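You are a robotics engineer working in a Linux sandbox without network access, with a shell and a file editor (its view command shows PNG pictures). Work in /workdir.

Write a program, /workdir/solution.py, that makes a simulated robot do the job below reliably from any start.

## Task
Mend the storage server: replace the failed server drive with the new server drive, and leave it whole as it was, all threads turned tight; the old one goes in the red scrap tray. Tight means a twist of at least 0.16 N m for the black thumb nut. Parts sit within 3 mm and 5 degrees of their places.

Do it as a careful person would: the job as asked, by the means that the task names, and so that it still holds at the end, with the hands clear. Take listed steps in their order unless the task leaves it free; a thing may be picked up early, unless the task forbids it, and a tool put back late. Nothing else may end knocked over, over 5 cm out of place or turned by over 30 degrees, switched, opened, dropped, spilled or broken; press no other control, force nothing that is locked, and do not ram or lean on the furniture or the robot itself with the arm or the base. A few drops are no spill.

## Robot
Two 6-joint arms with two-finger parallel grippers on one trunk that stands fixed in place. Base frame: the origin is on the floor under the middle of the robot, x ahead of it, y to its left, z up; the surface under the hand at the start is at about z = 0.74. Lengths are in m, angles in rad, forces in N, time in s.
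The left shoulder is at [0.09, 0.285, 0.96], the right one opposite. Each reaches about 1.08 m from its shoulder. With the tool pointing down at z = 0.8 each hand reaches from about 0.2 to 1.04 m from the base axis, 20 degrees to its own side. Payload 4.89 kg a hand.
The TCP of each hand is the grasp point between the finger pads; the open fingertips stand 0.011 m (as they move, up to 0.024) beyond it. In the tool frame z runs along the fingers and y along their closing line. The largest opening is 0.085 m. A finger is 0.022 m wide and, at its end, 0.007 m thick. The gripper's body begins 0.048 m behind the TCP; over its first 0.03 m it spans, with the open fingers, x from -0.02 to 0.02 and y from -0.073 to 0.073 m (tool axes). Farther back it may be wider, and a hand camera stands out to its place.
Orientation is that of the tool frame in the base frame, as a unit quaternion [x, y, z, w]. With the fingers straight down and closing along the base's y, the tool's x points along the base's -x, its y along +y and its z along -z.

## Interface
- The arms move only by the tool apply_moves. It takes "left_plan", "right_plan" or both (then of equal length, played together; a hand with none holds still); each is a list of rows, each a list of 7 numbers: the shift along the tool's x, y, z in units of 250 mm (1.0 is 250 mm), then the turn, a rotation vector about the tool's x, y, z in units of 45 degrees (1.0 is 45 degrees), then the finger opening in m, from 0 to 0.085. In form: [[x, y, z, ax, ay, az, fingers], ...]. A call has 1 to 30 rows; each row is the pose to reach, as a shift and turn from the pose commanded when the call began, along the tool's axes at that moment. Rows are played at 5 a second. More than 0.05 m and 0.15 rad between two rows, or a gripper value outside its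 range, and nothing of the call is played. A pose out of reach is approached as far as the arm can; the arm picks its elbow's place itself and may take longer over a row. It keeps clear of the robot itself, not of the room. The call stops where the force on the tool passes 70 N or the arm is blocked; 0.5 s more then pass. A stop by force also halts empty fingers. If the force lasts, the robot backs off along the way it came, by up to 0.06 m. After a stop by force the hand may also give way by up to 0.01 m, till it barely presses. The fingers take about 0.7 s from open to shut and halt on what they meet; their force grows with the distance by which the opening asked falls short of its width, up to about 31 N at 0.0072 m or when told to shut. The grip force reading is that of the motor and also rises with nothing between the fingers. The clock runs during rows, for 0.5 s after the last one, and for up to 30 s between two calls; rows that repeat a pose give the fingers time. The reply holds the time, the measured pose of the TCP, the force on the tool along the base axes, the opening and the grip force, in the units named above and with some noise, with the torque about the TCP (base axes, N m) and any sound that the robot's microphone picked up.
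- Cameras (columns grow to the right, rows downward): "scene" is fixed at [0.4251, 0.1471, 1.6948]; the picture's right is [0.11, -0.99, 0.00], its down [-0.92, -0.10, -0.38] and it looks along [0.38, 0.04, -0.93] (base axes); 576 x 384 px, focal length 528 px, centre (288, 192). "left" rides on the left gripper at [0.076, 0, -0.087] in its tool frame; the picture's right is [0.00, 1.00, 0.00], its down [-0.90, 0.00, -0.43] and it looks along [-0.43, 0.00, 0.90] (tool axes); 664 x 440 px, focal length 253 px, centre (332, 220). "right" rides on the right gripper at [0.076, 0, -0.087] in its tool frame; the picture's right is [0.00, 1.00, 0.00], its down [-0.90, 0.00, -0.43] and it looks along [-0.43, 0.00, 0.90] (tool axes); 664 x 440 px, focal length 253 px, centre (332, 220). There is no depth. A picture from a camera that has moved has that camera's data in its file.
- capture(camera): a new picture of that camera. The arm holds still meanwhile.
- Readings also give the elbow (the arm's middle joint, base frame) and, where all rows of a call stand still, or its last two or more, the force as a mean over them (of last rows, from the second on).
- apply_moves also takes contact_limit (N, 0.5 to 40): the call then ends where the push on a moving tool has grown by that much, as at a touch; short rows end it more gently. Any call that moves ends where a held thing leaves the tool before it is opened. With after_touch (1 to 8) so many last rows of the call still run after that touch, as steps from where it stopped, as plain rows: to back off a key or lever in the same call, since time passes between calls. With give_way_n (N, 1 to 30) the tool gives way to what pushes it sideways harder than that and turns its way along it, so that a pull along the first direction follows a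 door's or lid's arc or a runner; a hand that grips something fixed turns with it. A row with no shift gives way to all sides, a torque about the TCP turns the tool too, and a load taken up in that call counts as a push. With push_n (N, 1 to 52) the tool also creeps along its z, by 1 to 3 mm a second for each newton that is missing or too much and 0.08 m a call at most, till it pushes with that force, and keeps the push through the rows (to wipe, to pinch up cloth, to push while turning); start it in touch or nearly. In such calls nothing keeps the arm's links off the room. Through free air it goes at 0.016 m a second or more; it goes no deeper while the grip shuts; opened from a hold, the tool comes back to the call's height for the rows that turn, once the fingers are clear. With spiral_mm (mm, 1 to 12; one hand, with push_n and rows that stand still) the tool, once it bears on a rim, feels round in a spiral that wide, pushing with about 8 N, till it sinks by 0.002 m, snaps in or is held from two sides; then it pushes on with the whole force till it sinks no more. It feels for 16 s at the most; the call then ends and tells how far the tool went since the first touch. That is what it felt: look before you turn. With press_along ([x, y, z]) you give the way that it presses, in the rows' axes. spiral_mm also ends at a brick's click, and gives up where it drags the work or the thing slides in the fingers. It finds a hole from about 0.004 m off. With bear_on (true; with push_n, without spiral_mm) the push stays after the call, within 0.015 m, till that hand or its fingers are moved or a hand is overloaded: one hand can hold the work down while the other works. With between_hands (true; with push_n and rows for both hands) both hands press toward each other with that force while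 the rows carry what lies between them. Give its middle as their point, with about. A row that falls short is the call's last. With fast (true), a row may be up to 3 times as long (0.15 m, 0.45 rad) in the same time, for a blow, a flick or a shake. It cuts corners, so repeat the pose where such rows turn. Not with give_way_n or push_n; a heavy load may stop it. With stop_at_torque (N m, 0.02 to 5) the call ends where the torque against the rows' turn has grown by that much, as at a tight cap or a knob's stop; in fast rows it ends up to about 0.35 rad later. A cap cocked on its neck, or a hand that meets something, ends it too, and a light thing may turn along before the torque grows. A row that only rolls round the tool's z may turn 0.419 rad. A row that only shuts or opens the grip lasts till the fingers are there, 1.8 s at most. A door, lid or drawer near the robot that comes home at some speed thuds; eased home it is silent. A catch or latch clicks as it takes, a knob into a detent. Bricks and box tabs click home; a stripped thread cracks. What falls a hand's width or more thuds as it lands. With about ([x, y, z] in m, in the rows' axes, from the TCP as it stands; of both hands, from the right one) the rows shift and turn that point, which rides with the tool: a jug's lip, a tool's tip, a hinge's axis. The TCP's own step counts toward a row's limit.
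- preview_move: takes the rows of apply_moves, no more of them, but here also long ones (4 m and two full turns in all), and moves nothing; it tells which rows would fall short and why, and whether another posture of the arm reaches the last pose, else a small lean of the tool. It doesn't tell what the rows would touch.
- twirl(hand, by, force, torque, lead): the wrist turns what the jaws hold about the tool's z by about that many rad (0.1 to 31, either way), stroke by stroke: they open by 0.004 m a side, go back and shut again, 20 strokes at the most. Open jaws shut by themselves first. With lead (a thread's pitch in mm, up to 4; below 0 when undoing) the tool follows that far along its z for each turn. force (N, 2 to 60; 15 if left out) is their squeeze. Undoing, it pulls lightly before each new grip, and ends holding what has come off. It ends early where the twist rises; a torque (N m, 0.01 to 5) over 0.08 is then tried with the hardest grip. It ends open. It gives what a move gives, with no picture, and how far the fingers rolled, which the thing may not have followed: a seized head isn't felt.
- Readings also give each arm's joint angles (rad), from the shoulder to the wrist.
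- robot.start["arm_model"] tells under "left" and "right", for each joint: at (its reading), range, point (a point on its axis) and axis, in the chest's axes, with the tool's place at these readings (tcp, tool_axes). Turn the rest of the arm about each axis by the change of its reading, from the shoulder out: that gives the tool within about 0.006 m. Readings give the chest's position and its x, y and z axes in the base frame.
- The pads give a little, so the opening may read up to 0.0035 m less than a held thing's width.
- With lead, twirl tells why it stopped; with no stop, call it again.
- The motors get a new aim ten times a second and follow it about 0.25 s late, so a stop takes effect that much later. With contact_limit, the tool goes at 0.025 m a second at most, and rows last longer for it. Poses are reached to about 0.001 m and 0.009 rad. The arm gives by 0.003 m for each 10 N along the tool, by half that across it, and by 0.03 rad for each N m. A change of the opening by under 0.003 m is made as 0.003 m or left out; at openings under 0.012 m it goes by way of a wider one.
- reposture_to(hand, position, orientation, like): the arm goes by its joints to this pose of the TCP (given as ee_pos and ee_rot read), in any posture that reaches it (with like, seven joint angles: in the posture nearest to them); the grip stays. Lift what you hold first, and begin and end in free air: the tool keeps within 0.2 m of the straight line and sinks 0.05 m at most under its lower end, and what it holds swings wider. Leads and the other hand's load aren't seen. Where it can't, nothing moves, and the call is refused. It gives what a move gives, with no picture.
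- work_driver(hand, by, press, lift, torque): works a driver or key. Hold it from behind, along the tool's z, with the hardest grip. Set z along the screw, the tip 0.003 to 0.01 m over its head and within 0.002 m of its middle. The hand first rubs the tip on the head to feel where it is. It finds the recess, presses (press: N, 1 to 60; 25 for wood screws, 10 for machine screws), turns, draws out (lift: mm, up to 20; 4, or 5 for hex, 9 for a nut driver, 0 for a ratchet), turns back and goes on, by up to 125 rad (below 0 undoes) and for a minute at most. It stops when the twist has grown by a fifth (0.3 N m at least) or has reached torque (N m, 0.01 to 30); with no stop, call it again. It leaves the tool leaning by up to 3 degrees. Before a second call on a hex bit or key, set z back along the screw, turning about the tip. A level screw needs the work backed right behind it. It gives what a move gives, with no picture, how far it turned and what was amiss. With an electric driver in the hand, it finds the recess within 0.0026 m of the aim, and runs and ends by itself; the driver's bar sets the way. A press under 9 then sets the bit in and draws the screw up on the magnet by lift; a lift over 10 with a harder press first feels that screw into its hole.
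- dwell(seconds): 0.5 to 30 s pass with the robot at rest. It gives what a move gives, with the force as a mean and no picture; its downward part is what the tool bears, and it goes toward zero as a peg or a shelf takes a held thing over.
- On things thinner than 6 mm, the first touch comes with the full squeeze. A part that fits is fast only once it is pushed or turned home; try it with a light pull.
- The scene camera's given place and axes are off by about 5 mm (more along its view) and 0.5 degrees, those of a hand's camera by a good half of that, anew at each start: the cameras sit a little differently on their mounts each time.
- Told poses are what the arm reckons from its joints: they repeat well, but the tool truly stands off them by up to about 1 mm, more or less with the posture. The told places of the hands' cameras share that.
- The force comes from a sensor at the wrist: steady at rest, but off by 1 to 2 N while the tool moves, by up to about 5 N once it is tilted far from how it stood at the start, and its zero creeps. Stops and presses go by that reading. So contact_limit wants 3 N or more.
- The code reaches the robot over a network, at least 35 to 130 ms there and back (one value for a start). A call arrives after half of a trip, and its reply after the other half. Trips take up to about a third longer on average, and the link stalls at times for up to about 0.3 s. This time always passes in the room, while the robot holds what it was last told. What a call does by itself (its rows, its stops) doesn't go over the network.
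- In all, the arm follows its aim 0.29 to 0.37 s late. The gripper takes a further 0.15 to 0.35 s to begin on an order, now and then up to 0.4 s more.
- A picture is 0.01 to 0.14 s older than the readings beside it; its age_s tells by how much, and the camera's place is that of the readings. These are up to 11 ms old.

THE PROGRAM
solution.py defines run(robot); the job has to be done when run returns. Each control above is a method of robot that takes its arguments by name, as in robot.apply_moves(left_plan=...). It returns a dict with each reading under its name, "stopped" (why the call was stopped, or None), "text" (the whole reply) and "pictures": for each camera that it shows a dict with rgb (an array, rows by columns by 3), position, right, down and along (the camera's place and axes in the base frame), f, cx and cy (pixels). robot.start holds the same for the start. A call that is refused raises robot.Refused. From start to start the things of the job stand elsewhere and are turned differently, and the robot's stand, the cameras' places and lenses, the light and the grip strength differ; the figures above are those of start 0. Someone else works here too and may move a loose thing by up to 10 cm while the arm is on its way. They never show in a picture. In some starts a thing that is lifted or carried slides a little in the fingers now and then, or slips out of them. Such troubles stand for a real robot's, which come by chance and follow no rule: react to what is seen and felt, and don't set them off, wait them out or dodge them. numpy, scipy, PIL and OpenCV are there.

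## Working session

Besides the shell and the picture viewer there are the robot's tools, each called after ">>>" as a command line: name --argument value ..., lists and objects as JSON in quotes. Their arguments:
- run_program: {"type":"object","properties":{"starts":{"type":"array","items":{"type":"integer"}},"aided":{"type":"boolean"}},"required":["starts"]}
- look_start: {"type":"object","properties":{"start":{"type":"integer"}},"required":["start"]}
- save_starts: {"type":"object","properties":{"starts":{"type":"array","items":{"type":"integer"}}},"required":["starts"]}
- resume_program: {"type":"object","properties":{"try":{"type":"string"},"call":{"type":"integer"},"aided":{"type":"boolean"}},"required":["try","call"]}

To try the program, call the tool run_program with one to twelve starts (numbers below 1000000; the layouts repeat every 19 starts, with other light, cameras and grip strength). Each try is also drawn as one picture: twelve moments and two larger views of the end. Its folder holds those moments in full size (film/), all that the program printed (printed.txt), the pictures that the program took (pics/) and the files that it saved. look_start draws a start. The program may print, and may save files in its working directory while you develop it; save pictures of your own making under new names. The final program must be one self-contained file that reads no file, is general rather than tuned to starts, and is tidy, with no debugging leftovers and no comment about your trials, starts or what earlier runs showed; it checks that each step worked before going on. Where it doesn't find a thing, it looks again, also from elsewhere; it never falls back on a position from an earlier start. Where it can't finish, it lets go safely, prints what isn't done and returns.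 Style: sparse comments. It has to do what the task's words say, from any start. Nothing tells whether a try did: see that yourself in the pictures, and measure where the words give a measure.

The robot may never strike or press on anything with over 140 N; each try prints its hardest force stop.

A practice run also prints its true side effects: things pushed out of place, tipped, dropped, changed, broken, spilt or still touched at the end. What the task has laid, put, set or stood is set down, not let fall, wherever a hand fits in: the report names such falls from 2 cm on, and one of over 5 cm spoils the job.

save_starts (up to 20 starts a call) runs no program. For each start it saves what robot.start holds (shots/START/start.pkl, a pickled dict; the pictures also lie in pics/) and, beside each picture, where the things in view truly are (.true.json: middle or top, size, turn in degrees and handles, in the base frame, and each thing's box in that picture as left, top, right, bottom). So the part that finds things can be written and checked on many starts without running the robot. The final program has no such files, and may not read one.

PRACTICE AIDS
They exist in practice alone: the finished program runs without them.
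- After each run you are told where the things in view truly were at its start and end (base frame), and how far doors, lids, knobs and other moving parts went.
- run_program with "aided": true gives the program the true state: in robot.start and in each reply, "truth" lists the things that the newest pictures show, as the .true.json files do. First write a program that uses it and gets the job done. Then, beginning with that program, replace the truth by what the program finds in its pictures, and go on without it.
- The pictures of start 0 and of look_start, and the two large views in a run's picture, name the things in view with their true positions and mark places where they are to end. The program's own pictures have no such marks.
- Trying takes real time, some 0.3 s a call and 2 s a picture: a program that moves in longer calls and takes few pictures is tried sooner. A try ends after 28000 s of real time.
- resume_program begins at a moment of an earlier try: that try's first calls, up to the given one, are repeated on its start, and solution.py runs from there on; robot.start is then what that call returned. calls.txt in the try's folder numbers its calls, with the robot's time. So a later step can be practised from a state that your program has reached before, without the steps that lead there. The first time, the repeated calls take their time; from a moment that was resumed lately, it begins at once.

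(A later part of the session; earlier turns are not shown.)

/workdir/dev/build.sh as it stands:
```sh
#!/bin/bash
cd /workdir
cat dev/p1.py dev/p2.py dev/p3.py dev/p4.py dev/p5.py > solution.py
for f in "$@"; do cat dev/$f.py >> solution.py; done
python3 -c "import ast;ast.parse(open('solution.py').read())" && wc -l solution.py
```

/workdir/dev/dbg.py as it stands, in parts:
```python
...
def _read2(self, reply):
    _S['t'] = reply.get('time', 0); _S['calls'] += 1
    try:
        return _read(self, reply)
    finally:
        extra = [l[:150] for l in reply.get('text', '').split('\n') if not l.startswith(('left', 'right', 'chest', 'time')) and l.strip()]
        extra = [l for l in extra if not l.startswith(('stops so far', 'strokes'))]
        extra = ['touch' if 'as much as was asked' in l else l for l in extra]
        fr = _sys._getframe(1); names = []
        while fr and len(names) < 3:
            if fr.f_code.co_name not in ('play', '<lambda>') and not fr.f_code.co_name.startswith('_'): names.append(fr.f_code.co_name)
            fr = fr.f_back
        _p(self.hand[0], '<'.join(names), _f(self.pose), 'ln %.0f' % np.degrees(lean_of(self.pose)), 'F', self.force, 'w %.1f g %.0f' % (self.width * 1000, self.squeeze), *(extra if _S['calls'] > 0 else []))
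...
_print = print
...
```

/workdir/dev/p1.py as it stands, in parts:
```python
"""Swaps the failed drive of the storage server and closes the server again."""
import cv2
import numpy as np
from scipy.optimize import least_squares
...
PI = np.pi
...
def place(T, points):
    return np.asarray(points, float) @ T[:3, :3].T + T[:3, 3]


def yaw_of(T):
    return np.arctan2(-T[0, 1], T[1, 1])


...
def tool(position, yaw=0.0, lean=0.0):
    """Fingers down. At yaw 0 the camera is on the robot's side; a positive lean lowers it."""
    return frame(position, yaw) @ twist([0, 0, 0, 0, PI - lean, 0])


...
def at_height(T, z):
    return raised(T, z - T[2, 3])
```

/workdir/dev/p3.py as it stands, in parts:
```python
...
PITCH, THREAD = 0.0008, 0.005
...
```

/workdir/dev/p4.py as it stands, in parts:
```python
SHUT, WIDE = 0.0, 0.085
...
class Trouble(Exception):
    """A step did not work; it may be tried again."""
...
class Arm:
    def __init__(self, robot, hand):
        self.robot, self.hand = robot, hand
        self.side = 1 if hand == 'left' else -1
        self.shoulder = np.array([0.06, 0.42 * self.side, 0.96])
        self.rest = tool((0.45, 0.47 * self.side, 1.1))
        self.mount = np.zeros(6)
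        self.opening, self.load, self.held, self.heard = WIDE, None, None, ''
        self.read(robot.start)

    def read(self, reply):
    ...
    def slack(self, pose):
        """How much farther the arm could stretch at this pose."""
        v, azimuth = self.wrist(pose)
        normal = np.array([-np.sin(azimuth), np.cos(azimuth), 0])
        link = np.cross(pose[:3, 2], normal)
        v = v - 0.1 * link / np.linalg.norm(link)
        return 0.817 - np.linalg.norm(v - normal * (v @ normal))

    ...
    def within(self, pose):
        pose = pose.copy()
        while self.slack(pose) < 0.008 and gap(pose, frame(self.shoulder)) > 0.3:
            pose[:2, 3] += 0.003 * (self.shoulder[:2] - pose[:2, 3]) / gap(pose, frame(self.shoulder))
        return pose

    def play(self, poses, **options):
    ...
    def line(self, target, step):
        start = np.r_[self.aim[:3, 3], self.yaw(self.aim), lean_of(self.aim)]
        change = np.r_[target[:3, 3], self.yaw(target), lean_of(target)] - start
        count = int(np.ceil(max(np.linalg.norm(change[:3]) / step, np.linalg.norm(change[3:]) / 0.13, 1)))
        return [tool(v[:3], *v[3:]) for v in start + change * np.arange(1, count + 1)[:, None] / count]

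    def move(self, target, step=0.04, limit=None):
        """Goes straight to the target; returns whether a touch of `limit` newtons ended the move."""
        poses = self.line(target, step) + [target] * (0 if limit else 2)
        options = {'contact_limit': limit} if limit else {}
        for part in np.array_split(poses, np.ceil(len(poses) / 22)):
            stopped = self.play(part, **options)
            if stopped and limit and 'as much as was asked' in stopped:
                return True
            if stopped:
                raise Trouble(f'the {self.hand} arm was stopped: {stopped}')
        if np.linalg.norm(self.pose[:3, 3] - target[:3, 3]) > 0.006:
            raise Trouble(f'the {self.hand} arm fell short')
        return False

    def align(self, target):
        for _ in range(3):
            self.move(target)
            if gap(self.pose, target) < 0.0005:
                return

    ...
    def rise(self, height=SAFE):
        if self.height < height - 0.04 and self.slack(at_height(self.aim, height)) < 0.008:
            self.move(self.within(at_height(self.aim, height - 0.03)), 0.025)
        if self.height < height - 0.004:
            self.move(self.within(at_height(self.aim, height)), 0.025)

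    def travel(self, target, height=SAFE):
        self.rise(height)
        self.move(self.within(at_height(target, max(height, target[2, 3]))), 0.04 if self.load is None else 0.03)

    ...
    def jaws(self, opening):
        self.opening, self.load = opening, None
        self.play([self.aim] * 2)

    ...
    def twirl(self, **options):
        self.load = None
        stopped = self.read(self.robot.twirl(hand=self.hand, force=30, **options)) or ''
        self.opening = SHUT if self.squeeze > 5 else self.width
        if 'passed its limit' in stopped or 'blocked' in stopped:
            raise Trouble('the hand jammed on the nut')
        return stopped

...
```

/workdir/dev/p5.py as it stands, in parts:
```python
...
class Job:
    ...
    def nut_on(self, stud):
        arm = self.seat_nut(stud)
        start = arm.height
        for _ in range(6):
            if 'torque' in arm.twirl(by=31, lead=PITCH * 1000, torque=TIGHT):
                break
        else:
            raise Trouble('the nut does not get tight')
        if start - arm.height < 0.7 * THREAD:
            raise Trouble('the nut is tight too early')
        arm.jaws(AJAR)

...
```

```bash
cd /workdir
python3 - <<'E'
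s=open('dev/p4.py').read()
i=s.index("    def move(self"); j=s.index("    def align(")
s=s[:i]+'''    def move(self, target, step=0.04, limit=None, loose=False):
        """Goes straight to the target, or as straight as reach allows if loose; returns whether a touch ended it."""
        options = {'contact_limit': limit} if limit else {}
        short = 0
        while short < 3:
            poses = [self.within(pose) if loose else pose for pose in self.line(target, step)]
            last = len(poses) <= 22
            stopped = self.play(poses[:22] + poses[-1:] * (2 if last and not limit else 0), **options)
            if stopped and limit and 'as much as was asked' in stopped:
                return True
            if stopped:
                raise Trouble(f'the {self.hand} arm was stopped')
            if np.linalg.norm(self.pose[:3, 3] - poses[:22][-1][:3, 3]) > 0.004:
                short += 1
            elif last:
                return False
        raise Trouble(f'the {self.hand} arm fell short')

'''+s[j:]
s=s.replace("""        if self.height < height - 0.04 and self.slack(at_height(self.aim, height)) < 0.008:
            self.move(self.within(at_height(self.aim, height - 0.03)), 0.025)
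        if self.height < height - 0.004:
            self.move(self.within(at_height(self.aim, height)), 0.025)
""","""        if self.height < height - 0.004:
            self.move(at_height(self.aim, height), 0.02, loose=True)
""")
s=s.replace("self.move(self.within(at_height(target, max(height, target[2, 3]))), 0.04 if self.load is None else 0.03)","self.move(at_height(target, max(height, target[2, 3])), 0.035 if self.load is None else 0.025, loose=True)")
s=s.replace("while self.slack(pose) < 0.008 and","while self.slack(pose) < 0.006 and").replace("pose[:2, 3] += 0.003 *","pose[:2, 3] += 0.002 *")
s=s.replace("""        stopped = self.read(self.robot.twirl(hand=self.hand, force=30, **options)) or ''
""","""        reply = self.robot.twirl(hand=self.hand, force=30, **options)
        stopped = self.read(reply) or ''
        self.rolled += sum(float(v) for v in re.findall(r'fingers rolled: (\\S+)', reply['text']))
""").replace("self.held, self.heard = WIDE, None, None, ''","self.held, self.heard, self.rolled = WIDE, None, None, '', 0.0")
open('dev/p4.py','w').write(s)
s=open('dev/p1.py').read().replace("import cv2\n","import re\n\nimport cv2\n")
open('dev/p1.py','w').write(s)
s=open('dev/p5.py').read()
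s=s.replace("""        start = arm.height
        for _ in range(6):
            if 'torque'""","""        arm.rolled = 0.0
        for _ in range(6):
            if 'torque'""").replace("if start - arm.height < 0.7 * THREAD:","if arm.rolled / (2 * PI) * PITCH < 0.8 * THREAD:")
open('dev/p5.py','w').write(s)
s=open('dev/dbg.py').read()
s=s.replace("""        fr = _sys._getframe(1)""","""        tr = [t for t in reply.get('truth', []) if 'centre' in t and any(k in t['name'] for k in ('hood', 'drive', 'black')) and 'holder' not in t['name']]
        if tr and self.squeeze > 5:
            t = min(tr, key=lambda t: np.linalg.norm(t['centre'] - place(self.pose, (0, 0, 0.03))))
            extra.insert(0, 'HELD %s %s tilt %s' % (t['name'][-5:], np.round(place(np.linalg.inv(self.pose), t['centre']) * 1000), t.get('tilt')))
        fr = _sys._getframe(1)""")
open('dev/dbg.py','w').write(s)
E
cat > dev/x.py <<'E'

def run(robot):
    a = Arm(robot, 'left'); a.opening = 0.04
    def nut():
        r = robot.capture(camera='left')
        return [t['yaw'] for t in r['truth'] if 'black' in t['name'] and t['centre'][1] > 0.15]
    def probe(tag, deg, n):
        out = []
        for k in range(n):
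            rows = [[0, 0, 0, 0, 0, deg / 45 * t, 0.0] for t in (0.5, 1, 1, 1, 1)]
            r = robot.apply_moves(left_plan=rows); a.read(r)
            out.append('%.0f:%.2f%s' % (np.degrees(yaw_of(a.pose)), r['left_wrist_torque'][2], 'CRACK' if 'heard' in r['text'] else ''))
        _print(tag, *out, nut())
    a.move(tool((0.8343, 0.186, 0.884), 0.5), 0.002)
    a.jaws(0.0); _print(nut())
    probe('undo', -2, 12)
    a.jaws(0.04); a.twirl(by=-2, lead=-0.8); _print(nut())
    for k in range(2):
        r = robot.twirl(hand='left', by=31, force=30, lead=0.8, torque=0.24); a.read(r); _print(r['text'].split('chest axes')[1][50:], nut(), r['stopped'], [k for k in r if 'left' not in k and 'right' not in k])
    a.opening = 0.04; a.move(tool(a.pose[:3, 3], 1.5)); a.jaws(0.0)
    probe('tighten', 2, 10)
    probe('tighten', 6, 22)
E
dev/build.sh dbg x
```

```text
1196 solution.py
```

>>> resume_program --try "011_start0" --call 34 --aided true

```text
start 0: the program ran to its end; ended at 199 s after 59 calls; force stops 0; side effects: ss nut0 is still touched; picture: runs/016_start0/film.png
truly, at the start (base frame, m): storage server middle [0.828, 0.116, 0.804], turned -95.0 degrees; server hood middle [0.828, 0.116, 0.844], turned -95.0 degrees; server drive middle [0.632, 0.178, 0.794], turned -101.0 degrees; black thumb nut middle [0.834, 0.186, 0.867], turned -95.0 degrees; black thumb nut middle [0.822, 0.047, 0.867], turned -95.0 degrees; red scrap tray top [0.79, -0.073, 0.744], turned -90.0 degrees; tall thumb nut middle [0.708, 0.383, 0.763], turned 90.0 degrees; tall thumb nut middle [0.753, 0.383, 0.763], turned 90.0 degrees; blue heat sink middle [0.662, 0.413, 0.752], turned -82.0 degrees; gold heat sink middle [0.654, 0.487, 0.756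], turned -94.0 degrees; socket frame middle [0.594, 0.407, 0.751], turned -90.0 degrees; processor middle [0.592, 0.489, 0.755], turned 0.0 degrees; cooler fan middle [0.72, 0.479, 0.751], turned -95.0 degrees; cooler tray middle [0.71, 0.443, 0.748], turned -90.0 degrees; tall thumb nut middle [0.798, 0.383, 0.763], turned 90.0 degrees; tall thumb nut middle [0.843, 0.383, 0.763], turned 90.0 degrees
truly, at the end (base frame, m): storage server middle [0.828, 0.116, 0.804], turned -95.0 degrees; server hood middle [0.828, 0.116, 0.844], turned -95.0 degrees; server drive middle [0.632, 0.178, 0.794], turned -101.0 degrees; black thumb nut middle [0.834, 0.186, 0.867], turned -125.0 degrees; black thumb nut middle [0.822, 0.047, 0.867], turned -95.0 degrees; red scrap tray top [0.79, -0.073, 0.744], turned -90.0 degrees; server leaflet middle [1.027, 0.15, 0.873], turned -89.0 degrees; tall thumb nut middle [0.843, 0.383, 0.763], turned 90.0 degrees; tall thumb nut middle [0.798, 0.383, 0.763], turned 90.0 degrees; tall thumb nut middle [0.753, 0.383, 0.763], turned 90.0 degrees; drive holder middle [0.632, 0.178, 0.757], turned -101.0 degrees; tall thumb nut middle [0.708, 0.383, 0.763], turned 90.0 degrees; red scrap tray middle [0.79, -0.073, 0.754], turned -90.0 degrees; blue heat sink middle [0.662, 0.413, 0.752], turned -82.0 degrees; cooler tray middle [0.71, 0.443, 0.748], turned -90.0 degrees; socket frame middle [0.594, 0.407, 0.751], turned -90.0 degrees
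[-95.0]
undo 30:-0.07 32:-0.04 34:-0.04 36:0.00 38:0.00 40:-0.03 42:-0.01 44:0.00 46:-0.02 48:0.02 50:0.04 52:0.00 [-73.0]
[42.0]
0]]
fingers rolled: 2.496
strokes: 3
stopped: the twist at the wrist rose to the torque asked for [-101.0] the twist at the wrist rose to the torque asked for ['stopped', 'text', 'time', 'chest position', 'chest axes', 'fingers rolled', 'strokes', 'truth', 'pictures']
0]]
fingers rolled: 0.0
strokes: 2
stopped: the twist at the wrist rose to the torque asked for [-105.0] the twist at the wrist rose to the torque asked for ['stopped', 'text', 'time', 'chest position', 'chest axes', 'fingers rolled', 'strokes', 'truth', 'pictures']
tighten 84:0.18 82:0.23 80:0.24 79:0.19 76:0.18 74:0.18 72:0.15 70:0.18 68:0.17 66:0.16 [-116.0]
tighten 60:0.07 54:0.02 48:0.16 42:0.19 36:0.13 30:0.18 24:0.08 18:0.04 12:0.12 6:0.21 -0:0.10 -6:0.08 -12:0.08 -18:0.15 -24:0.18 -30:0.18 -36:0.12 -42:0.10 -48:0.18 -54:0.22 -60:0.16 -66:0.08 [-125.0]
```

```bash
cd /workdir && ls && cat dev/build.sh && wc -l dev/p*.py
```

```text
dev
pics
runs
shots
solution.py
start0
tmp
#!/bin/bash
cd /workdir
cat dev/p1.py dev/p2.py dev/p3.py dev/p4.py dev/p5.py > solution.py
for f in "$@"; do cat dev/$f.py >> solution.py; done
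python3 -c "import ast;ast.parse(open('solution.py').read())" && wc -l solution.py
   62 dev/p1.py
  201 dev/p2.py
  213 dev/p3.py
  184 dev/p4.py
  440 dev/p5.py
 1100 total
```

```bash
cd /workdir && cat dev/p1.py dev/p2.py dev/p3.py
```

```text
"""Swaps the failed drive of the storage server and closes the server again."""
import re

import cv2
import numpy as np
from scipy.optimize import least_squares
from scipy.spatial.transform import Rotation

PI = np.pi
UP = np.array([0.0, 0.0, 1.0])
CAMERA = (0.076, 0.0, -0.087)


def wrap(angle, period=2 * PI):
    return (angle + period / 2) % period - period / 2


def frame(position=(0, 0, 0), yaw=0.0):
    T = np.eye(4)
    T[:3, :3] = Rotation.from_euler('z', yaw).as_matrix()
    T[:3, 3] = position
    return T


def twist(values):
    T = frame(values[:3])
    T[:3, :3] = Rotation.from_rotvec(values[3:]).as_matrix()
    return T


def untwist(T):
    return np.r_[T[:3, 3], Rotation.from_matrix(T[:3, :3]).as_rotvec()]


def place(T, points):
    return np.asarray(points, float) @ T[:3, :3].T + T[:3, 3]


def yaw_of(T):
    return np.arctan2(-T[0, 1], T[1, 1])


def lean_of(T):
    return np.arctan2(-T[2, 0], -T[2, 2])


def gap(a, b):
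    """Horizontal distance between two frames."""
    return np.linalg.norm(a[:2, 3] - b[:2, 3])


def tool(position, yaw=0.0, lean=0.0):
    """Fingers down. At yaw 0 the camera is on the robot's side; a positive lean lowers it."""
    return frame(position, yaw) @ twist([0, 0, 0, 0, PI - lean, 0])


def raised(T, height):
    return frame(UP * height) @ T


def at_height(T, z):
    return raised(T, z - T[2, 3])


class View:
    """One picture. `mount` is the camera's correction, shared with its arm and refined in place."""

    def __init__(self, picture, mount=None, tool_pose=None, opening=0.085):
        self.rgb = picture['rgb'].astype(np.float32)
        self.f = picture['f']
        self.centre = np.array([picture['cx'], picture['cy']]) - 0.5
        self.told = frame(picture['position'] if tool_pose is None else place(tool_pose, CAMERA))
        self.told[:3, :3] = np.column_stack([picture[k] for k in ('right', 'down', 'along')])
        self.mount = np.zeros(6) if mount is None else mount
        self.tool = tool_pose
        r, g, b = cv2.split(self.rgb)
        green, red = g - (r + b) / 2, r - (g + b) / 2
        self.channels = {'grey': (r + g + b) / 3, 'white': np.minimum(np.minimum(r, g), b), 'blue': 2 * b - r,
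                         'green': green, 'red': red, 'vivid': np.maximum(green, red)}
        self.clear = np.ones(r.shape, np.float32)
        if tool_pose is not None:
            self.mask_gripper(opening)

    def camera(self, mount=None):
        return self.told @ twist(self.mount if mount is None else mount)

    def project(self, points, mount=None):
        C = self.camera(mount)
        local = (points - C[:3, 3]) @ C[:3, :3]
        return self.centre + self.f * local[..., :2] / np.maximum(local[..., 2:], 1e-3)

    def mask_gripper(self, opening):
        half, tip = opening / 2, finger_tip(opening)
        boxes = [(0.012, half - 0.001, half + 0.009, tip - 0.04, tip),
                 (0.009, half + 0.006, half + 0.017, tip - 0.04, tip - 0.012),
                 (0.02, half * 0.75, half + 0.012, -0.06, tip - 0.042),
                 (0.012, half * 0.75, half + 0.028, -0.06, tip - 0.04),
                 (0.012, half * 0.4, 0.045 + half * 0.7, -0.075, tip - 0.055),
                 (0.022, 0, 0.04, -0.085, -0.058)]
        margin = 5 if self.mount.any() else 21
        for side in (-1, 1):
            for x, y0, y1, z0, z1 in boxes:
                corners = [(a, side * b, c) for a in (-x, x) for b in (y0, y1) for c in (z0, z1)]
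                hull = cv2.convexHull(self.project(place(self.tool, corners)).astype(np.int32))
                cv2.fillConvexPoly(self.clear, hull, 0)
        self.clear = cv2.erode(self.clear, np.ones((margin, margin), np.uint8))

    def mask(self, T, half, bottom, top):
        corners = [(a * half[0], b * half[1], z) for a in (-1, 1) for b in (-1, 1) for z in (bottom, top)]
        cv2.fillConvexPoly(self.clear, cv2.convexHull(self.project(place(T, corners)).astype(np.int32)), 0)

    def sample(self, image, pixels):
        pixels = np.asarray(pixels, np.float32)
        flat = pixels.reshape(-1, pixels.shape[-2], 2)
        values = cv2.remap(image, flat, None, cv2.INTER_LINEAR, borderValue=0)
        return values.reshape(pixels.shape[:-1] + image.shape[2:])

    def plan_view(self, image, T, half, step):
        """The image as it lies on the xy plane of T (rows along x), and where it is seen."""
        xs, ys = (np.arange(-round(h / step), round(h / step) + 1) * step for h in half)
        grid = np.stack([*np.meshgrid(xs, ys, indexing='ij'), np.zeros((len(xs), len(ys)))], -1)
        pixels = self.project(place(T, grid))
        return self.sample(image, pixels), self.sample(self.clear, pixels) > 0.99

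    def mean(self, channel, points):
        pixels = self.project(np.asarray(points))
        seen = self.sample(self.clear, pixels) > 0.99
        return np.median(self.sample(self.channels[channel], pixels)[seen]) if seen.sum() > 2 else np.nan


def finger_tip(opening):
    return np.interp(opening, [0, 0.025, 0.045, 0.07, 0.085], [0.024, 0.0235, 0.0215, 0.016, 0.011])


def edge(start, end, outward, count, channel, sign, limit=1.0):
    """Samples of a straight edge; sign 1 is brighter inside, -1 darker inside, 0 either."""
    start, end = np.array(start, float), np.array(end, float)
    along = (end - start) / np.linalg.norm(end - start)
    return [(start + (end - start) * t, along, np.array(outward, float), channel, sign, limit)
            for t in (np.arange(count) + 1) / (count + 1)]


def outline(x, y, z, hx, hy, counts, channel, sign, limit=1.0):
    edges = []
    for s in (-1, 1):
        edges += edge((x - hx, y + s * hy, z), (x + hx, y + s * hy, z), (0, s, 0), counts[0], channel, sign, limit)
        edges += edge((x + s * hx, y - hy, z), (x + s * hx, y + hy, z), (s, 0, 0), counts[1], channel, sign)
    return edges


def arc(x, y, z, radius, angles, channel, sign):
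    return [(np.array([x + radius * c, y + radius * s, z]), np.array([-s, c, 0]), np.array([c, s, 0]),
             channel, sign, 1.0) for c, s in zip(np.cos(angles), np.sin(angles))]


def find_edges(view, model, T, span):
    """Looks across each model edge for the picture's edge: (model points, pixels, normals), share found."""
    model = [e for e in model if e[5] >= span]
    points, along, outward, channel, sign, _ = (np.array(column) for column in zip(*model))
    at = view.project(place(T, points))
    tangent = view.project(place(T, points + 1e-4 * along)) - at
    tangent /= np.linalg.norm(tangent, axis=1, keepdims=True)
    normal = tangent[:, ::-1] * [1, -1]
    scale = np.sum((view.project(place(T, points + 1e-4 * outward)) - at) * normal, 1) / 1e-4
    normal *= np.sign(scale)[:, None]
    reach = np.clip(np.abs(scale) * span, 1.6, 24)
    offsets = np.arange(-np.ceil(reach.max()) - 1.5, np.ceil(reach.max()) + 1.6, 0.5)
    line = at[:, None] + offsets[:, None] * normal[:, None]
    profile = np.zeros(line.shape[:2])
    for name in set(channel):
        rows = channel == name
        profile[rows] = np.mean([view.sample(view.channels[name], line[rows] + k * tangent[rows, None])
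                                 for k in (-1, 0, 1)], 0)
    drop = profile[:, :-3] - profile[:, 3:]
    drop = np.where(sign[:, None] == 0, np.abs(drop), drop * sign[:, None])
    offsets = (offsets[:-3] + offsets[3:]) / 2
    clear = view.sample(view.clear, line) > 0.99
    peak = np.zeros_like(drop, bool)
    peak[:, 1:-1] = (drop[:, 1:-1] >= drop[:, :-2]) & (drop[:, 1:-1] > drop[:, 2:])
    near = np.abs(offsets) / reach[:, None]
    merit = drop * (1 - 0.5 * near ** 2) * (peak & (near <= 1) & clear[:, :-3] & clear[:, 3:])
    best = np.clip(merit.argmax(1), 1, len(offsets) - 2)
    rows = np.arange(len(best))
    seen = view.sample(view.clear, at) > 0.99
    found = seen & (merit[rows, best] > 6)
    a, b, c = (drop[rows, best + k] for k in (-1, 0, 1))
    shift = offsets[best] + 0.25 * (a - c) / np.minimum(a - 2 * b + c, -1e-6)
    pixels = at + shift[:, None] * normal
    share = np.sum(found & (np.abs(shift) < 0.8)) / max(seen.sum(), 0.3 * len(seen))
    return (points[found], pixels[found], normal[found]), share


def misfit(view, match, T, mount=None):
    points, pixels, normals = match
    return np.sum((view.project(place(T, points), mount) - pixels) * normals, 1)


def soften(residual, scale):
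    return scale * np.sign(residual) * np.sqrt(np.log1p((residual / scale) ** 2))


FLAT = (0.03, 0.03, 1e-5, 1e-5, 1e-5, 0.2)
LEVEL = (0.03, 0.03, 0.02, 1e-5, 1e-5, 0.2)
FREE = (0.03, 0.03, 0.02, 0.1, 0.1, 0.2)


def fit(views, model, guess, freedom=FLAT, spans=(0.006, 0.004, 0.002, 0.001)):
    """Refines a pose on the edges of the views; returns it with the share of edges that agree."""
    freedom = np.array(freedom)
    x = np.zeros(6)
    for span in spans:
        T = guess @ twist(x * freedom)
        matches = [find_edges(v, model, T, span)[0] for v in views]
        scale = max(0.4, span * 400)

        def residual(values):
            moved = guess @ twist(values * freedom)
            return np.concatenate([soften(misfit(v, m, moved), scale) for v, m in zip(views, matches)] + [values])
        x = least_squares(residual, x, method='lm', max_nfev=100).x
    T = guess @ twist(x * freedom)
    return T, np.mean([find_edges(v, model, T, spans[-1])[1] for v in views])


def draw(patches, xs, ys, step):
    image = np.zeros((len(xs), len(ys)), np.float32)
    for x, y, hx, hy, value in patches:
        if hy is None:
            inside = hx - np.hypot(xs[:, None] - x, ys - y)
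        else:
            inside = np.minimum(hx - abs(xs[:, None] - x), hy - abs(ys - y))
        image += np.clip(inside / step + 0.5, 0, 1) * (value - image)
    return image


def search(view, pattern, centre, radius, yaws, step, count=1):
    """The best matches of a flat pattern around a point, as (score, frame), best first."""
    channel, half, patches = pattern
    xs, ys = (np.arange(-round(h / step), round(h / step) + 1) * step for h in half)
    template = cv2.GaussianBlur(draw(patches, xs, ys, step), (0, 0), 1.0)
    apart = min(half)
    found = []
    for yaw in yaws:
        T = frame(centre, yaw)
        image, seen = view.plan_view(view.channels[channel], T, np.add(half, radius), step)
        if not seen.any():
            continue
        image[~seen] = np.median(image[seen])
        image = cv2.GaussianBlur(image, (0, 0), 1.0)
        score = cv2.matchTemplate(image, template, cv2.TM_CCOEFF_NORMED)
        middle = np.s_[len(xs) // 2:len(xs) // 2 + score.shape[0], len(ys) // 2:len(ys) // 2 + score.shape[1]]
        level, square, share = (cv2.blur(a, template.shape[::-1])[middle] for a in (image, image ** 2, 1.0 * seen))
        spread = np.sqrt(np.maximum(square - level ** 2, 0))
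        score *= spread / np.hypot(spread, 5) * np.clip(share * 2, 0, 1)
        for _ in range(count):
            i, j = np.unravel_index(score.argmax(), score.shape)
            offset = np.subtract((i, j), np.array(score.shape) // 2) * step
            found.append((score[i, j], T @ frame((*offset, 0))))
            cv2.circle(score, (int(j), int(i)), int(apart / step), -1, -1)
    best = []
    for score, T in sorted(found, key=lambda m: -m[0]):
        if all(gap(T, other) > apart for _, other in best):
            best.append((score, T))
    return best[:count]


# Heights over the bench, and sizes. The server's frame lies in the middle of its hood's top, y along it.
BENCH = 0.74
SERVER_TOP, HOOD_HEIGHT = 0.118, 0.048
NUT_HEIGHT, NUT_COLLAR, NUT_RADIUS = 0.018, 0.005, 0.0117
STUDS, BAYS, BAY_TOP = (0.07, -0.07), (0.045, 0.015, -0.015, -0.045), -0.008
DRIVE_LENGTH, SPARE_TOP, TRAY_FLOOR, TRAY_RIM = 0.1, 0.104, 0.004, 0.028
PITCH, THREAD = 0.0008, 0.005
ALL_YAWS = np.radians(np.arange(-90, 90, 6))

HOOD_EDGES = outline(0, 0, 0, 0.05, 0.084, (14, 20), 'grey', 0) + [
    e for x in (-0.03, 0.03) for k in range(-8, 9)
    for e in outline(x, 0.006 * k, 0, 0.011, 0.001, (3, 1), 'grey', -1, limit=0.0025)]
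HOOD_PATTERN = ('white', (0.056, 0.09), [
    (0, 0, 0.056, 0.09, 0.4), (0, 0, 0.05, 0.084, 1), (0, 0, 0.009, 0.027, 0.1),
    (0.03, 0, 0.011, 0.05, 0.65), (-0.03, 0, 0.011, 0.05, 0.65),
    (0, 0.07, 0.012, None, 0.55), (0, -0.07, 0.012, None, 0.55)])
HOLDER_PATTERN = ('green', (0.072, 0.054), [(0, 0, 0.06, 0.0425, 1), (0, 0, 0.035, 0.012, 0.7)])
STRIP_PATTERN = ('green', (0.036, 0.0075), [(0, 0, 0.03, 0.0042, 1), (0, 0, 0.006, 0.003, 0.5)])
TRAY_PATTERN = ('red', (0.087, 0.072), [(0, 0, 0.075, 0.06, 1)])
TRAY_EDGES = outline(0, 0, 0, 0.075, 0.06, (15, 12), 'red', 1)
NUT_PATTERN = ('blue', (0.021, 0.021), [(0, 0, 0.021, 0.021, 1), (0, 0, 0.0135, None, 0)])


def strip_edges(y=0.0, z=0.0, channel='green'):
    return outline(0, y, z, 0.0302, 0.0042, (12, 4), channel, 1)


def nut_edges(view, T):
    """The outline of an upright nut (frame at its foot): far half of the top, near half of the knurl's base."""
    camera = place(np.linalg.inv(T), view.camera()[:3, 3])
    towards = np.arctan2(camera[1], camera[0])
    half = np.linspace(-1.45, 1.45, 21)
    return (arc(0, 0, NUT_HEIGHT, NUT_RADIUS, towards + PI + half, 'blue', -1)
            + arc(0, 0, NUT_COLLAR, NUT_RADIUS, towards + half, 'blue', -1))


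def like(T, reference):
    """T, turned by half a turn if that brings it nearer to the reference."""
    return T if abs(wrap(yaw_of(T) - yaw_of(reference))) <= PI / 2 else T @ frame(yaw=PI)


def attempts(guess):
    """Search windows (radius, yaws), first the near one."""
    yield 0.012, yaw_of(guess) + np.radians(np.arange(-6, 7, 3))
    yield 0.13, yaw_of(guess) + ALL_YAWS


def see_hood(view, guess, freedom=FLAT):
    for radius, yaws in attempts(guess):
        for score, T in search(view, HOOD_PATTERN, guess[:3, 3], radius, yaws, 0.002, 2):
            T, share = fit([view], HOOD_EDGES, T, freedom)
            if share > 0.62:
                return T
    return None


def see_case(view, guess, bays):
    """The open server, by the strips of the drives in these bays and by its rim."""
    pattern = ('vivid', (0.04, 0.08), [(0, y, 0.03, 0.0042, 1) for y in bays])
    strips = [e for y in bays for e in strip_edges(y, BAY_TOP, 'vivid')]
    rim = outline(0, 0, -HOOD_HEIGHT, 0.0501, 0.0842, (8, 12), 'grey', 0)
    for radius, yaws in attempts(guess):
        for score, T in search(view, pattern, guess[:3, 3] + BAY_TOP * UP, radius, yaws, 0.0015, 3):
            T, share = fit([view], strips, raised(T, -BAY_TOP), FLAT, (0.003, 0.002, 0.001))
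            if share > 0.6 and find_edges(view, rim, T, 0.002)[1] > 0.3:
                return T
    return None


def see_strip(view, guess, radius):
    yaws = yaw_of(guess) + np.radians(np.arange(-9, 10, 3))
    for score, T in search(view, STRIP_PATTERN, guess[:3, 3], radius, yaws, 0.001):
        T, share = fit([view], strip_edges(), T, FLAT, (0.003, 0.002, 0.001))
        if score > 0.4 and share > 0.6:
            return T
    return None


def holders(view, centre, radius, yaws):
    """Places where the new drive may stand, as (score, frame of its top)."""
    found = []
    for score, T in search(view, HOLDER_PATTERN, centre - (SPARE_TOP - 0.006) * UP, radius, yaws, 0.003, 3):
        T = raised(T, SPARE_TOP - 0.006)
        strips = search(view, STRIP_PATTERN, T[:3, 3], 0.015, yaw_of(T) + np.radians([-8, -4, 0, 4, 8]), 0.0015)
        found += [((score + more) / 2, top) for more, top in strips]
    return sorted(found, key=lambda m: -m[0])


def see_spare(view, guess):
    found = see_strip(view, guess, 0.008)
    if found is None:
        for score, T in holders(view, guess[:3, 3], 0.13, yaw_of(guess) + ALL_YAWS):
            found = see_strip(view, T, 0.005) if score > 0.45 else None
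            if found is not None:
                break
    return found


def see_tray(view, guess):
    for radius, yaws in attempts(guess):
        for score, T in search(view, TRAY_PATTERN, guess[:3, 3], radius, yaws, 0.003):
            T, share = fit([view], TRAY_EDGES, T, FLAT, (0.012, 0.008, 0.004, 0.002))
            if score > 0.55 and share > 0.4:
                return T
    return None


def see_nuts(view, centre, radius):
    """Upright nuts whose foot is at the centre's height, nearest first."""
    found = []
    middle = (NUT_HEIGHT + NUT_COLLAR) / 2
    for score, T in search(view, NUT_PATTERN, centre + middle * UP, radius, [0], 0.0015, 8):
        T = raised(T, -middle)
        if score > 0.45:
            T, share = fit([view], nut_edges(view, T), T, (0.03, 0.03) + (1e-5,) * 4, (0.004, 0.002, 0.001))
            if share > 0.65 and all(gap(T, other) > 0.01 for other in found):
                found.append(T)
    return sorted(found, key=lambda T: gap(T, frame(centre)))


def held_nut(view, guess):
    """The nut between the fingers; the picture tells its shift along the tool's x, the height is taken as given."""
    rim = [e for e in nut_edges(view, guess) if abs(e[2][0]) > 0.6]
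    T, share = fit([view], rim, guess, (0.005,) + (1e-5,) * 5, (0.006, 0.003, 0.0015))
    return T if share > 0.5 else None


def held_drive(view, guess):
    """A drive pinched by its faces (frame at its top), seen on its edge."""
    near = np.sign(place(np.linalg.inv(guess), view.camera()[:3, 3])[0])
    x, half = 0.035 * near, 0.0047
    model = strip_edges() + edge((x, -half, -DRIVE_LENGTH), (x, half, -DRIVE_LENGTH), (0, 0, -1), 4, 'grey', -1)
    for s in (-1, 1):
        model += edge((x, s * half, -0.02), (x, s * half, -DRIVE_LENGTH), (0, s, 0), 12, 'grey', -1)
    T, share = fit([view], model, guess, (0.01, 0.0005, 0.01, 0.01, 0.1, 0.005), (0.012, 0.008, 0.004, 0.002, 0.001))
    return T if share > 0.6 else None


def calibrate(views, hood, mount, height):
    """Finds how the camera sits on the hand from several views of the hood; returns the hood's frame."""
    matches = []
    for view in views:
        T = see_hood(view, hood, FREE)
        if T is not None:
            matches.append((view, find_edges(view, HOOD_EDGES, like(T, hood), 0.001)[0]))
    if len(matches) < len(views) - 1:
        return None
    start = frame((*hood[:2, 3], height), yaw_of(hood))

    def residual(x):
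        T = start @ frame(x[:3], x[3])
        return np.concatenate([soften(misfit(v, m, T, x[4:]), 0.5) for v, m in matches]
                              + [x[4:] / 0.005, 3 * soften(x[2:3] / 0.001, 1.0)])
    x = least_squares(residual, np.r_[np.zeros(4), mount], x_scale=0.001).x
    T = start @ frame(x[:3], x[3])
    if max(np.median(np.abs(misfit(v, m, T, x[4:]))) for v, m in matches) > 0.5:
        return None
    mount[:] = x[4:]
    return T


class Floor:
    """Where the bench is bare, judged by its colour."""
    STEP, HALF = 0.005, (0.4, 0.5)

    def __init__(self, views, origin):
        self.origin = origin
        xs, ys = (np.arange(-round(h / self.STEP), round(h / self.STEP) + 1) * self.STEP for h in self.HALF)
        self.points = np.stack(np.meshgrid(xs + origin[0], ys + origin[1], indexing='ij'), -1)
        bare = np.zeros(self.points.shape[:2], bool)
        near = np.linalg.norm(self.points - origin[:2], axis=-1) < 0.25
        for view in views:
            image, seen = view.plan_view(cv2.GaussianBlur(view.rgb, (0, 0), 1.0), frame(origin), self.HALF, self.STEP)
            total = image.sum(-1) + 1
            hue = image[..., ::2] / total[..., None]
            lit = seen & near & (total > 120)
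            if lit.sum() < 100:
                continue
            counts, *bins = np.histogram2d(*hue[lit].T, bins=50, range=[(0, 0.3), (0.3, 0.7)])
            if counts.max() < 5:
                continue
            peak = np.unravel_index(cv2.GaussianBlur(counts, (0, 0), 1.5).argmax(), counts.shape)
            alike = np.linalg.norm(hue - [b[k] + (b[1] - b[0]) / 2 for b, k in zip(bins, peak)], axis=-1) < 0.04
            level = total / np.median(total[alike & lit])
            bare |= seen & alike & (level > 0.5) & (level < 1.7)
        self.bare = cv2.medianBlur(bare.astype(np.uint8), 3)

    def room(self, boxes):
        """Distance of each point from the nearest thing or edge."""
        bare = self.bare.copy()
        for T, half, _ in boxes:
            local = (self.points - T[:2, 3]) @ frame(yaw=yaw_of(T))[:2, :2]
            bare[np.all(np.abs(local) < half, -1)] = 0
        bare[[0, -1]] = bare[:, [0, -1]] = 0
        return cv2.distanceTransform(bare, cv2.DIST_L2, 5) * self.STEP

    def places(self, boxes, half, yaws, margin, near):
        """Frames on the bench for a footprint, the roomiest (up to the margin) and nearest first."""
        room = self.room(boxes)
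        ticks = np.arange(-20, 21) * self.STEP
        cells = np.stack(np.meshgrid(ticks, ticks, indexing='ij'), -1)
        cost = 0.03 * np.linalg.norm(self.points - near[:2], axis=-1) + 0.02 * self.points[..., 0]
        merits = []
        for rank, yaw in enumerate(yaws):
            footprint = np.all(np.abs(cells @ frame(yaw=yaw)[:2, :2]) <= half, -1)
            left = cv2.erode(room, footprint.astype(np.uint8))
            merits.append(np.where(left > 0.3 * margin, np.minimum(left, margin) - cost - 0.0002 * rank, -np.inf))
        merits = np.array(merits)[:, ::2, ::2]
        for index in np.argsort(-merits, axis=None)[:np.isfinite(merits).sum()]:
            k, i, j = np.unravel_index(index, merits.shape)
            yield frame((*self.points[2 * i, 2 * j], self.origin[2]), yaws[k])
```

```bash
cd /workdir && cat dev/p4.py
```

```text
SHUT, WIDE = 0.0, 0.085
SAFE, CARRY = BENCH + 0.19, BENCH + 0.228


class Trouble(Exception):
    """A step did not work; it may be tried again."""


def clearance(pose, opening, boxes):
    """Least distance between the hand, taken as spheres, and upright boxes (frame, half size, top)."""
    half = opening / 2
    spheres = [(0, 0, -0.085, 0.04), (0, 0, -0.13, 0.043), (0, 0, -0.18, 0.05), (0, 0, -0.24, 0.06),
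               (0.08, 0, -0.1, 0.03), (0.05, 0, -0.11, 0.025)]
    for side in (-1, 1):
        spheres += [(0, side * (half + 0.002), 0.008, 0.012), (0, side * (half + 0.006), -0.015, 0.014),
                    (0, side * (half + 0.012), -0.04, 0.018), (0, side * (0.025 + 0.7 * half), -0.065, 0.02)]
    spheres = np.array(spheres)
    centres = place(pose, spheres[:, :3])
    least = np.inf
    for T, size, top in boxes:
        local = (centres[:, :2] - T[:2, 3]) @ frame(yaw=yaw_of(T))[:2, :2]
        beyond = np.maximum(np.column_stack([np.abs(local) - size, centres[:, 2] - top]), 0)
        least = min(least, np.min(np.linalg.norm(beyond, axis=1) - spheres[:, 3]))
    return least


def delivering(target, held, point=(0, 0, 0)):
    """The tool pose that brings a thing, held at `held` in the tool's frame, to the target."""
    pose = target @ np.linalg.inv(held)
    pose = tool((0, 0, 0), yaw_of(pose), lean_of(pose))
    pose[:3, 3] = place(target, point) - place(pose @ held, point)
    return pose


class Arm:
    def __init__(self, robot, hand):
        self.robot, self.hand = robot, hand
        self.side = 1 if hand == 'left' else -1
        self.shoulder = np.array([0.06, 0.42 * self.side, 0.96])
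        self.rest = tool((0.45, 0.47 * self.side, 1.1))
        self.mount = np.zeros(6)
        self.opening, self.load, self.held, self.heard, self.rolled = WIDE, None, None, '', 0.0
        self.read(robot.start)

    def read(self, reply):
        self.pose = frame(reply[self.hand + '_ee_pos'])
        self.pose[:3, :3] = Rotation.from_quat(reply[self.hand + '_ee_rot']).as_matrix()
        self.aim = self.pose
        self.force = np.array(reply.get(self.hand + '_mean force', reply[self.hand + '_contact_force']))
        self.width = reply[self.hand + '_gripper_width']
        self.squeeze = reply[self.hand + '_grip_force']
        self.heard += ' '.join(line for line in reply.get('text', '').splitlines() if line.startswith('heard'))
        if self.load is not None and self.width < 0.5 * self.load:
            self.load = None
            raise Trouble('it slipped out of the fingers')
        return reply.get('stopped')

    @property
    def height(self):
        return self.pose[2, 3]

    def wrist(self, pose):
        """The wrist's place seen from the shoulder, and the azimuth of the arm's plane."""
        v = pose[:3, 3] - 0.242 * pose[:3, 2] - self.shoulder
        return v, np.arctan2(v[1], v[0]) + self.side * np.arcsin(0.134 / max(np.hypot(v[0], v[1]), 0.14))

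    def yaw(self, pose):
        azimuth = self.wrist(pose)[1]
        return azimuth + wrap(yaw_of(pose) - azimuth)

    def slack(self, pose):
        """How much farther the arm could stretch at this pose."""
        v, azimuth = self.wrist(pose)
        normal = np.array([-np.sin(azimuth), np.cos(azimuth), 0])
        link = np.cross(pose[:3, 2], normal)
        v = v - 0.1 * link / np.linalg.norm(link)
        return 0.817 - np.linalg.norm(v - normal * (v @ normal))

    def ease(self, poses):
        if any(abs(self.yaw(pose) - self.wrist(pose)[1]) > 2.93 for pose in poses):
            return -1.0
        return min(self.slack(pose) for pose in poses)

    def within(self, pose):
        pose = pose.copy()
        while self.slack(pose) < 0.006 and gap(pose, frame(self.shoulder)) > 0.3:
            pose[:2, 3] += 0.002 * (self.shoulder[:2] - pose[:2, 3]) / gap(pose, frame(self.shoulder))
        return pose

    def play(self, poses, **options):
        rows = []
        for pose in poses:
            step = untwist(np.linalg.inv(self.aim) @ pose)
            rows.append([float(v) for v in (*step[:3] / 0.25, *step[3:] / (PI / 4), self.opening)])
        stopped = self.read(self.robot.apply_moves(**{self.hand + '_plan': rows}, **options))
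        # Rows count from the commanded pose, of which the reading is only a rough measure.
        error = untwist(np.linalg.inv(poses[-1]) @ self.pose)
        if not stopped and 'push_n' not in options and np.linalg.norm(error[:3]) < 0.003:
            self.aim = poses[-1] @ twist(0.3 * error)
        return stopped

    def line(self, target, step):
        start = np.r_[self.aim[:3, 3], self.yaw(self.aim), lean_of(self.aim)]
        change = np.r_[target[:3, 3], self.yaw(target), lean_of(target)] - start
        count = int(np.ceil(max(np.linalg.norm(change[:3]) / step, np.linalg.norm(change[3:]) / 0.13, 1)))
        return [tool(v[:3], *v[3:]) for v in start + change * np.arange(1, count + 1)[:, None] / count]

    def move(self, target, step=0.04, limit=None, loose=False):
        """Goes straight to the target, or as straight as reach allows if loose; returns whether a touch ended it."""
        options = {'contact_limit': limit} if limit else {}
        short = 0
        while short < 3:
            poses = [self.within(pose) if loose else pose for pose in self.line(target, step)]
            last = len(poses) <= 22
            stopped = self.play(poses[:22] + poses[-1:] * (2 if last and not limit else 0), **options)
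            if stopped and limit and 'as much as was asked' in stopped:
                return True
            if stopped:
                raise Trouble(f'the {self.hand} arm was stopped')
            if np.linalg.norm(self.pose[:3, 3] - poses[:22][-1][:3, 3]) > 0.004:
                short += 1
            elif last:
                return False
        raise Trouble(f'the {self.hand} arm fell short')

    def align(self, target):
        for _ in range(3):
            self.move(target)
            if gap(self.pose, target) < 0.0005:
                return

    def lower(self, target):
        """Goes to a pose where nothing should be in the way, feeling for what is."""
        for _ in range(2):
            if not self.move(target, 0.004, limit=5) or self.height < target[2, 3] + 0.002:
                return
            self.move(raised(self.aim, 0.004))
        raise Trouble('something is in the way')

    def touch(self, target, beyond=0.008, limit=4):
        """Goes down slowly till it bears; returns how far above the target that was."""
        if not self.move(raised(target, -beyond), 0.0015, limit):
            return -np.inf
        return self.height - target[2, 3]

    def rise(self, height=SAFE):
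        if self.height < height - 0.004:
            self.move(at_height(self.aim, height), 0.02, loose=True)

    def travel(self, target, height=SAFE):
        self.rise(height)
        self.move(at_height(target, max(height, target[2, 3])), 0.035 if self.load is None else 0.025, loose=True)

    def park(self):
        if gap(self.pose, self.rest) > 0.01:
            self.travel(self.rest)

    def jaws(self, opening):
        self.opening, self.load = opening, None
        self.play([self.aim] * 2)

    def grasp(self, width, thing):
        opening = self.opening
        self.jaws(SHUT)
        if abs(self.width - width) > 0.0035:
            self.jaws(opening)
            raise Trouble('the fingers missed it')
        self.load, self.held = width, np.linalg.inv(self.pose) @ thing

    def twirl(self, **options):
        self.load = None
        reply = self.robot.twirl(hand=self.hand, force=30, **options)
        stopped = self.read(reply) or ''
        self.rolled += sum(float(v) for v in re.findall(r'fingers rolled: (\S+)', reply['text']))
        self.opening = SHUT if self.squeeze > 5 else self.width
        if 'passed its limit' in stopped or 'blocked' in stopped:
            raise Trouble('the hand jammed on the nut')
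        return stopped

    def look(self):
        picture = self.robot.capture(camera=self.hand)['pictures'][self.hand]
        return View(picture, self.mount, self.pose, self.width)
```

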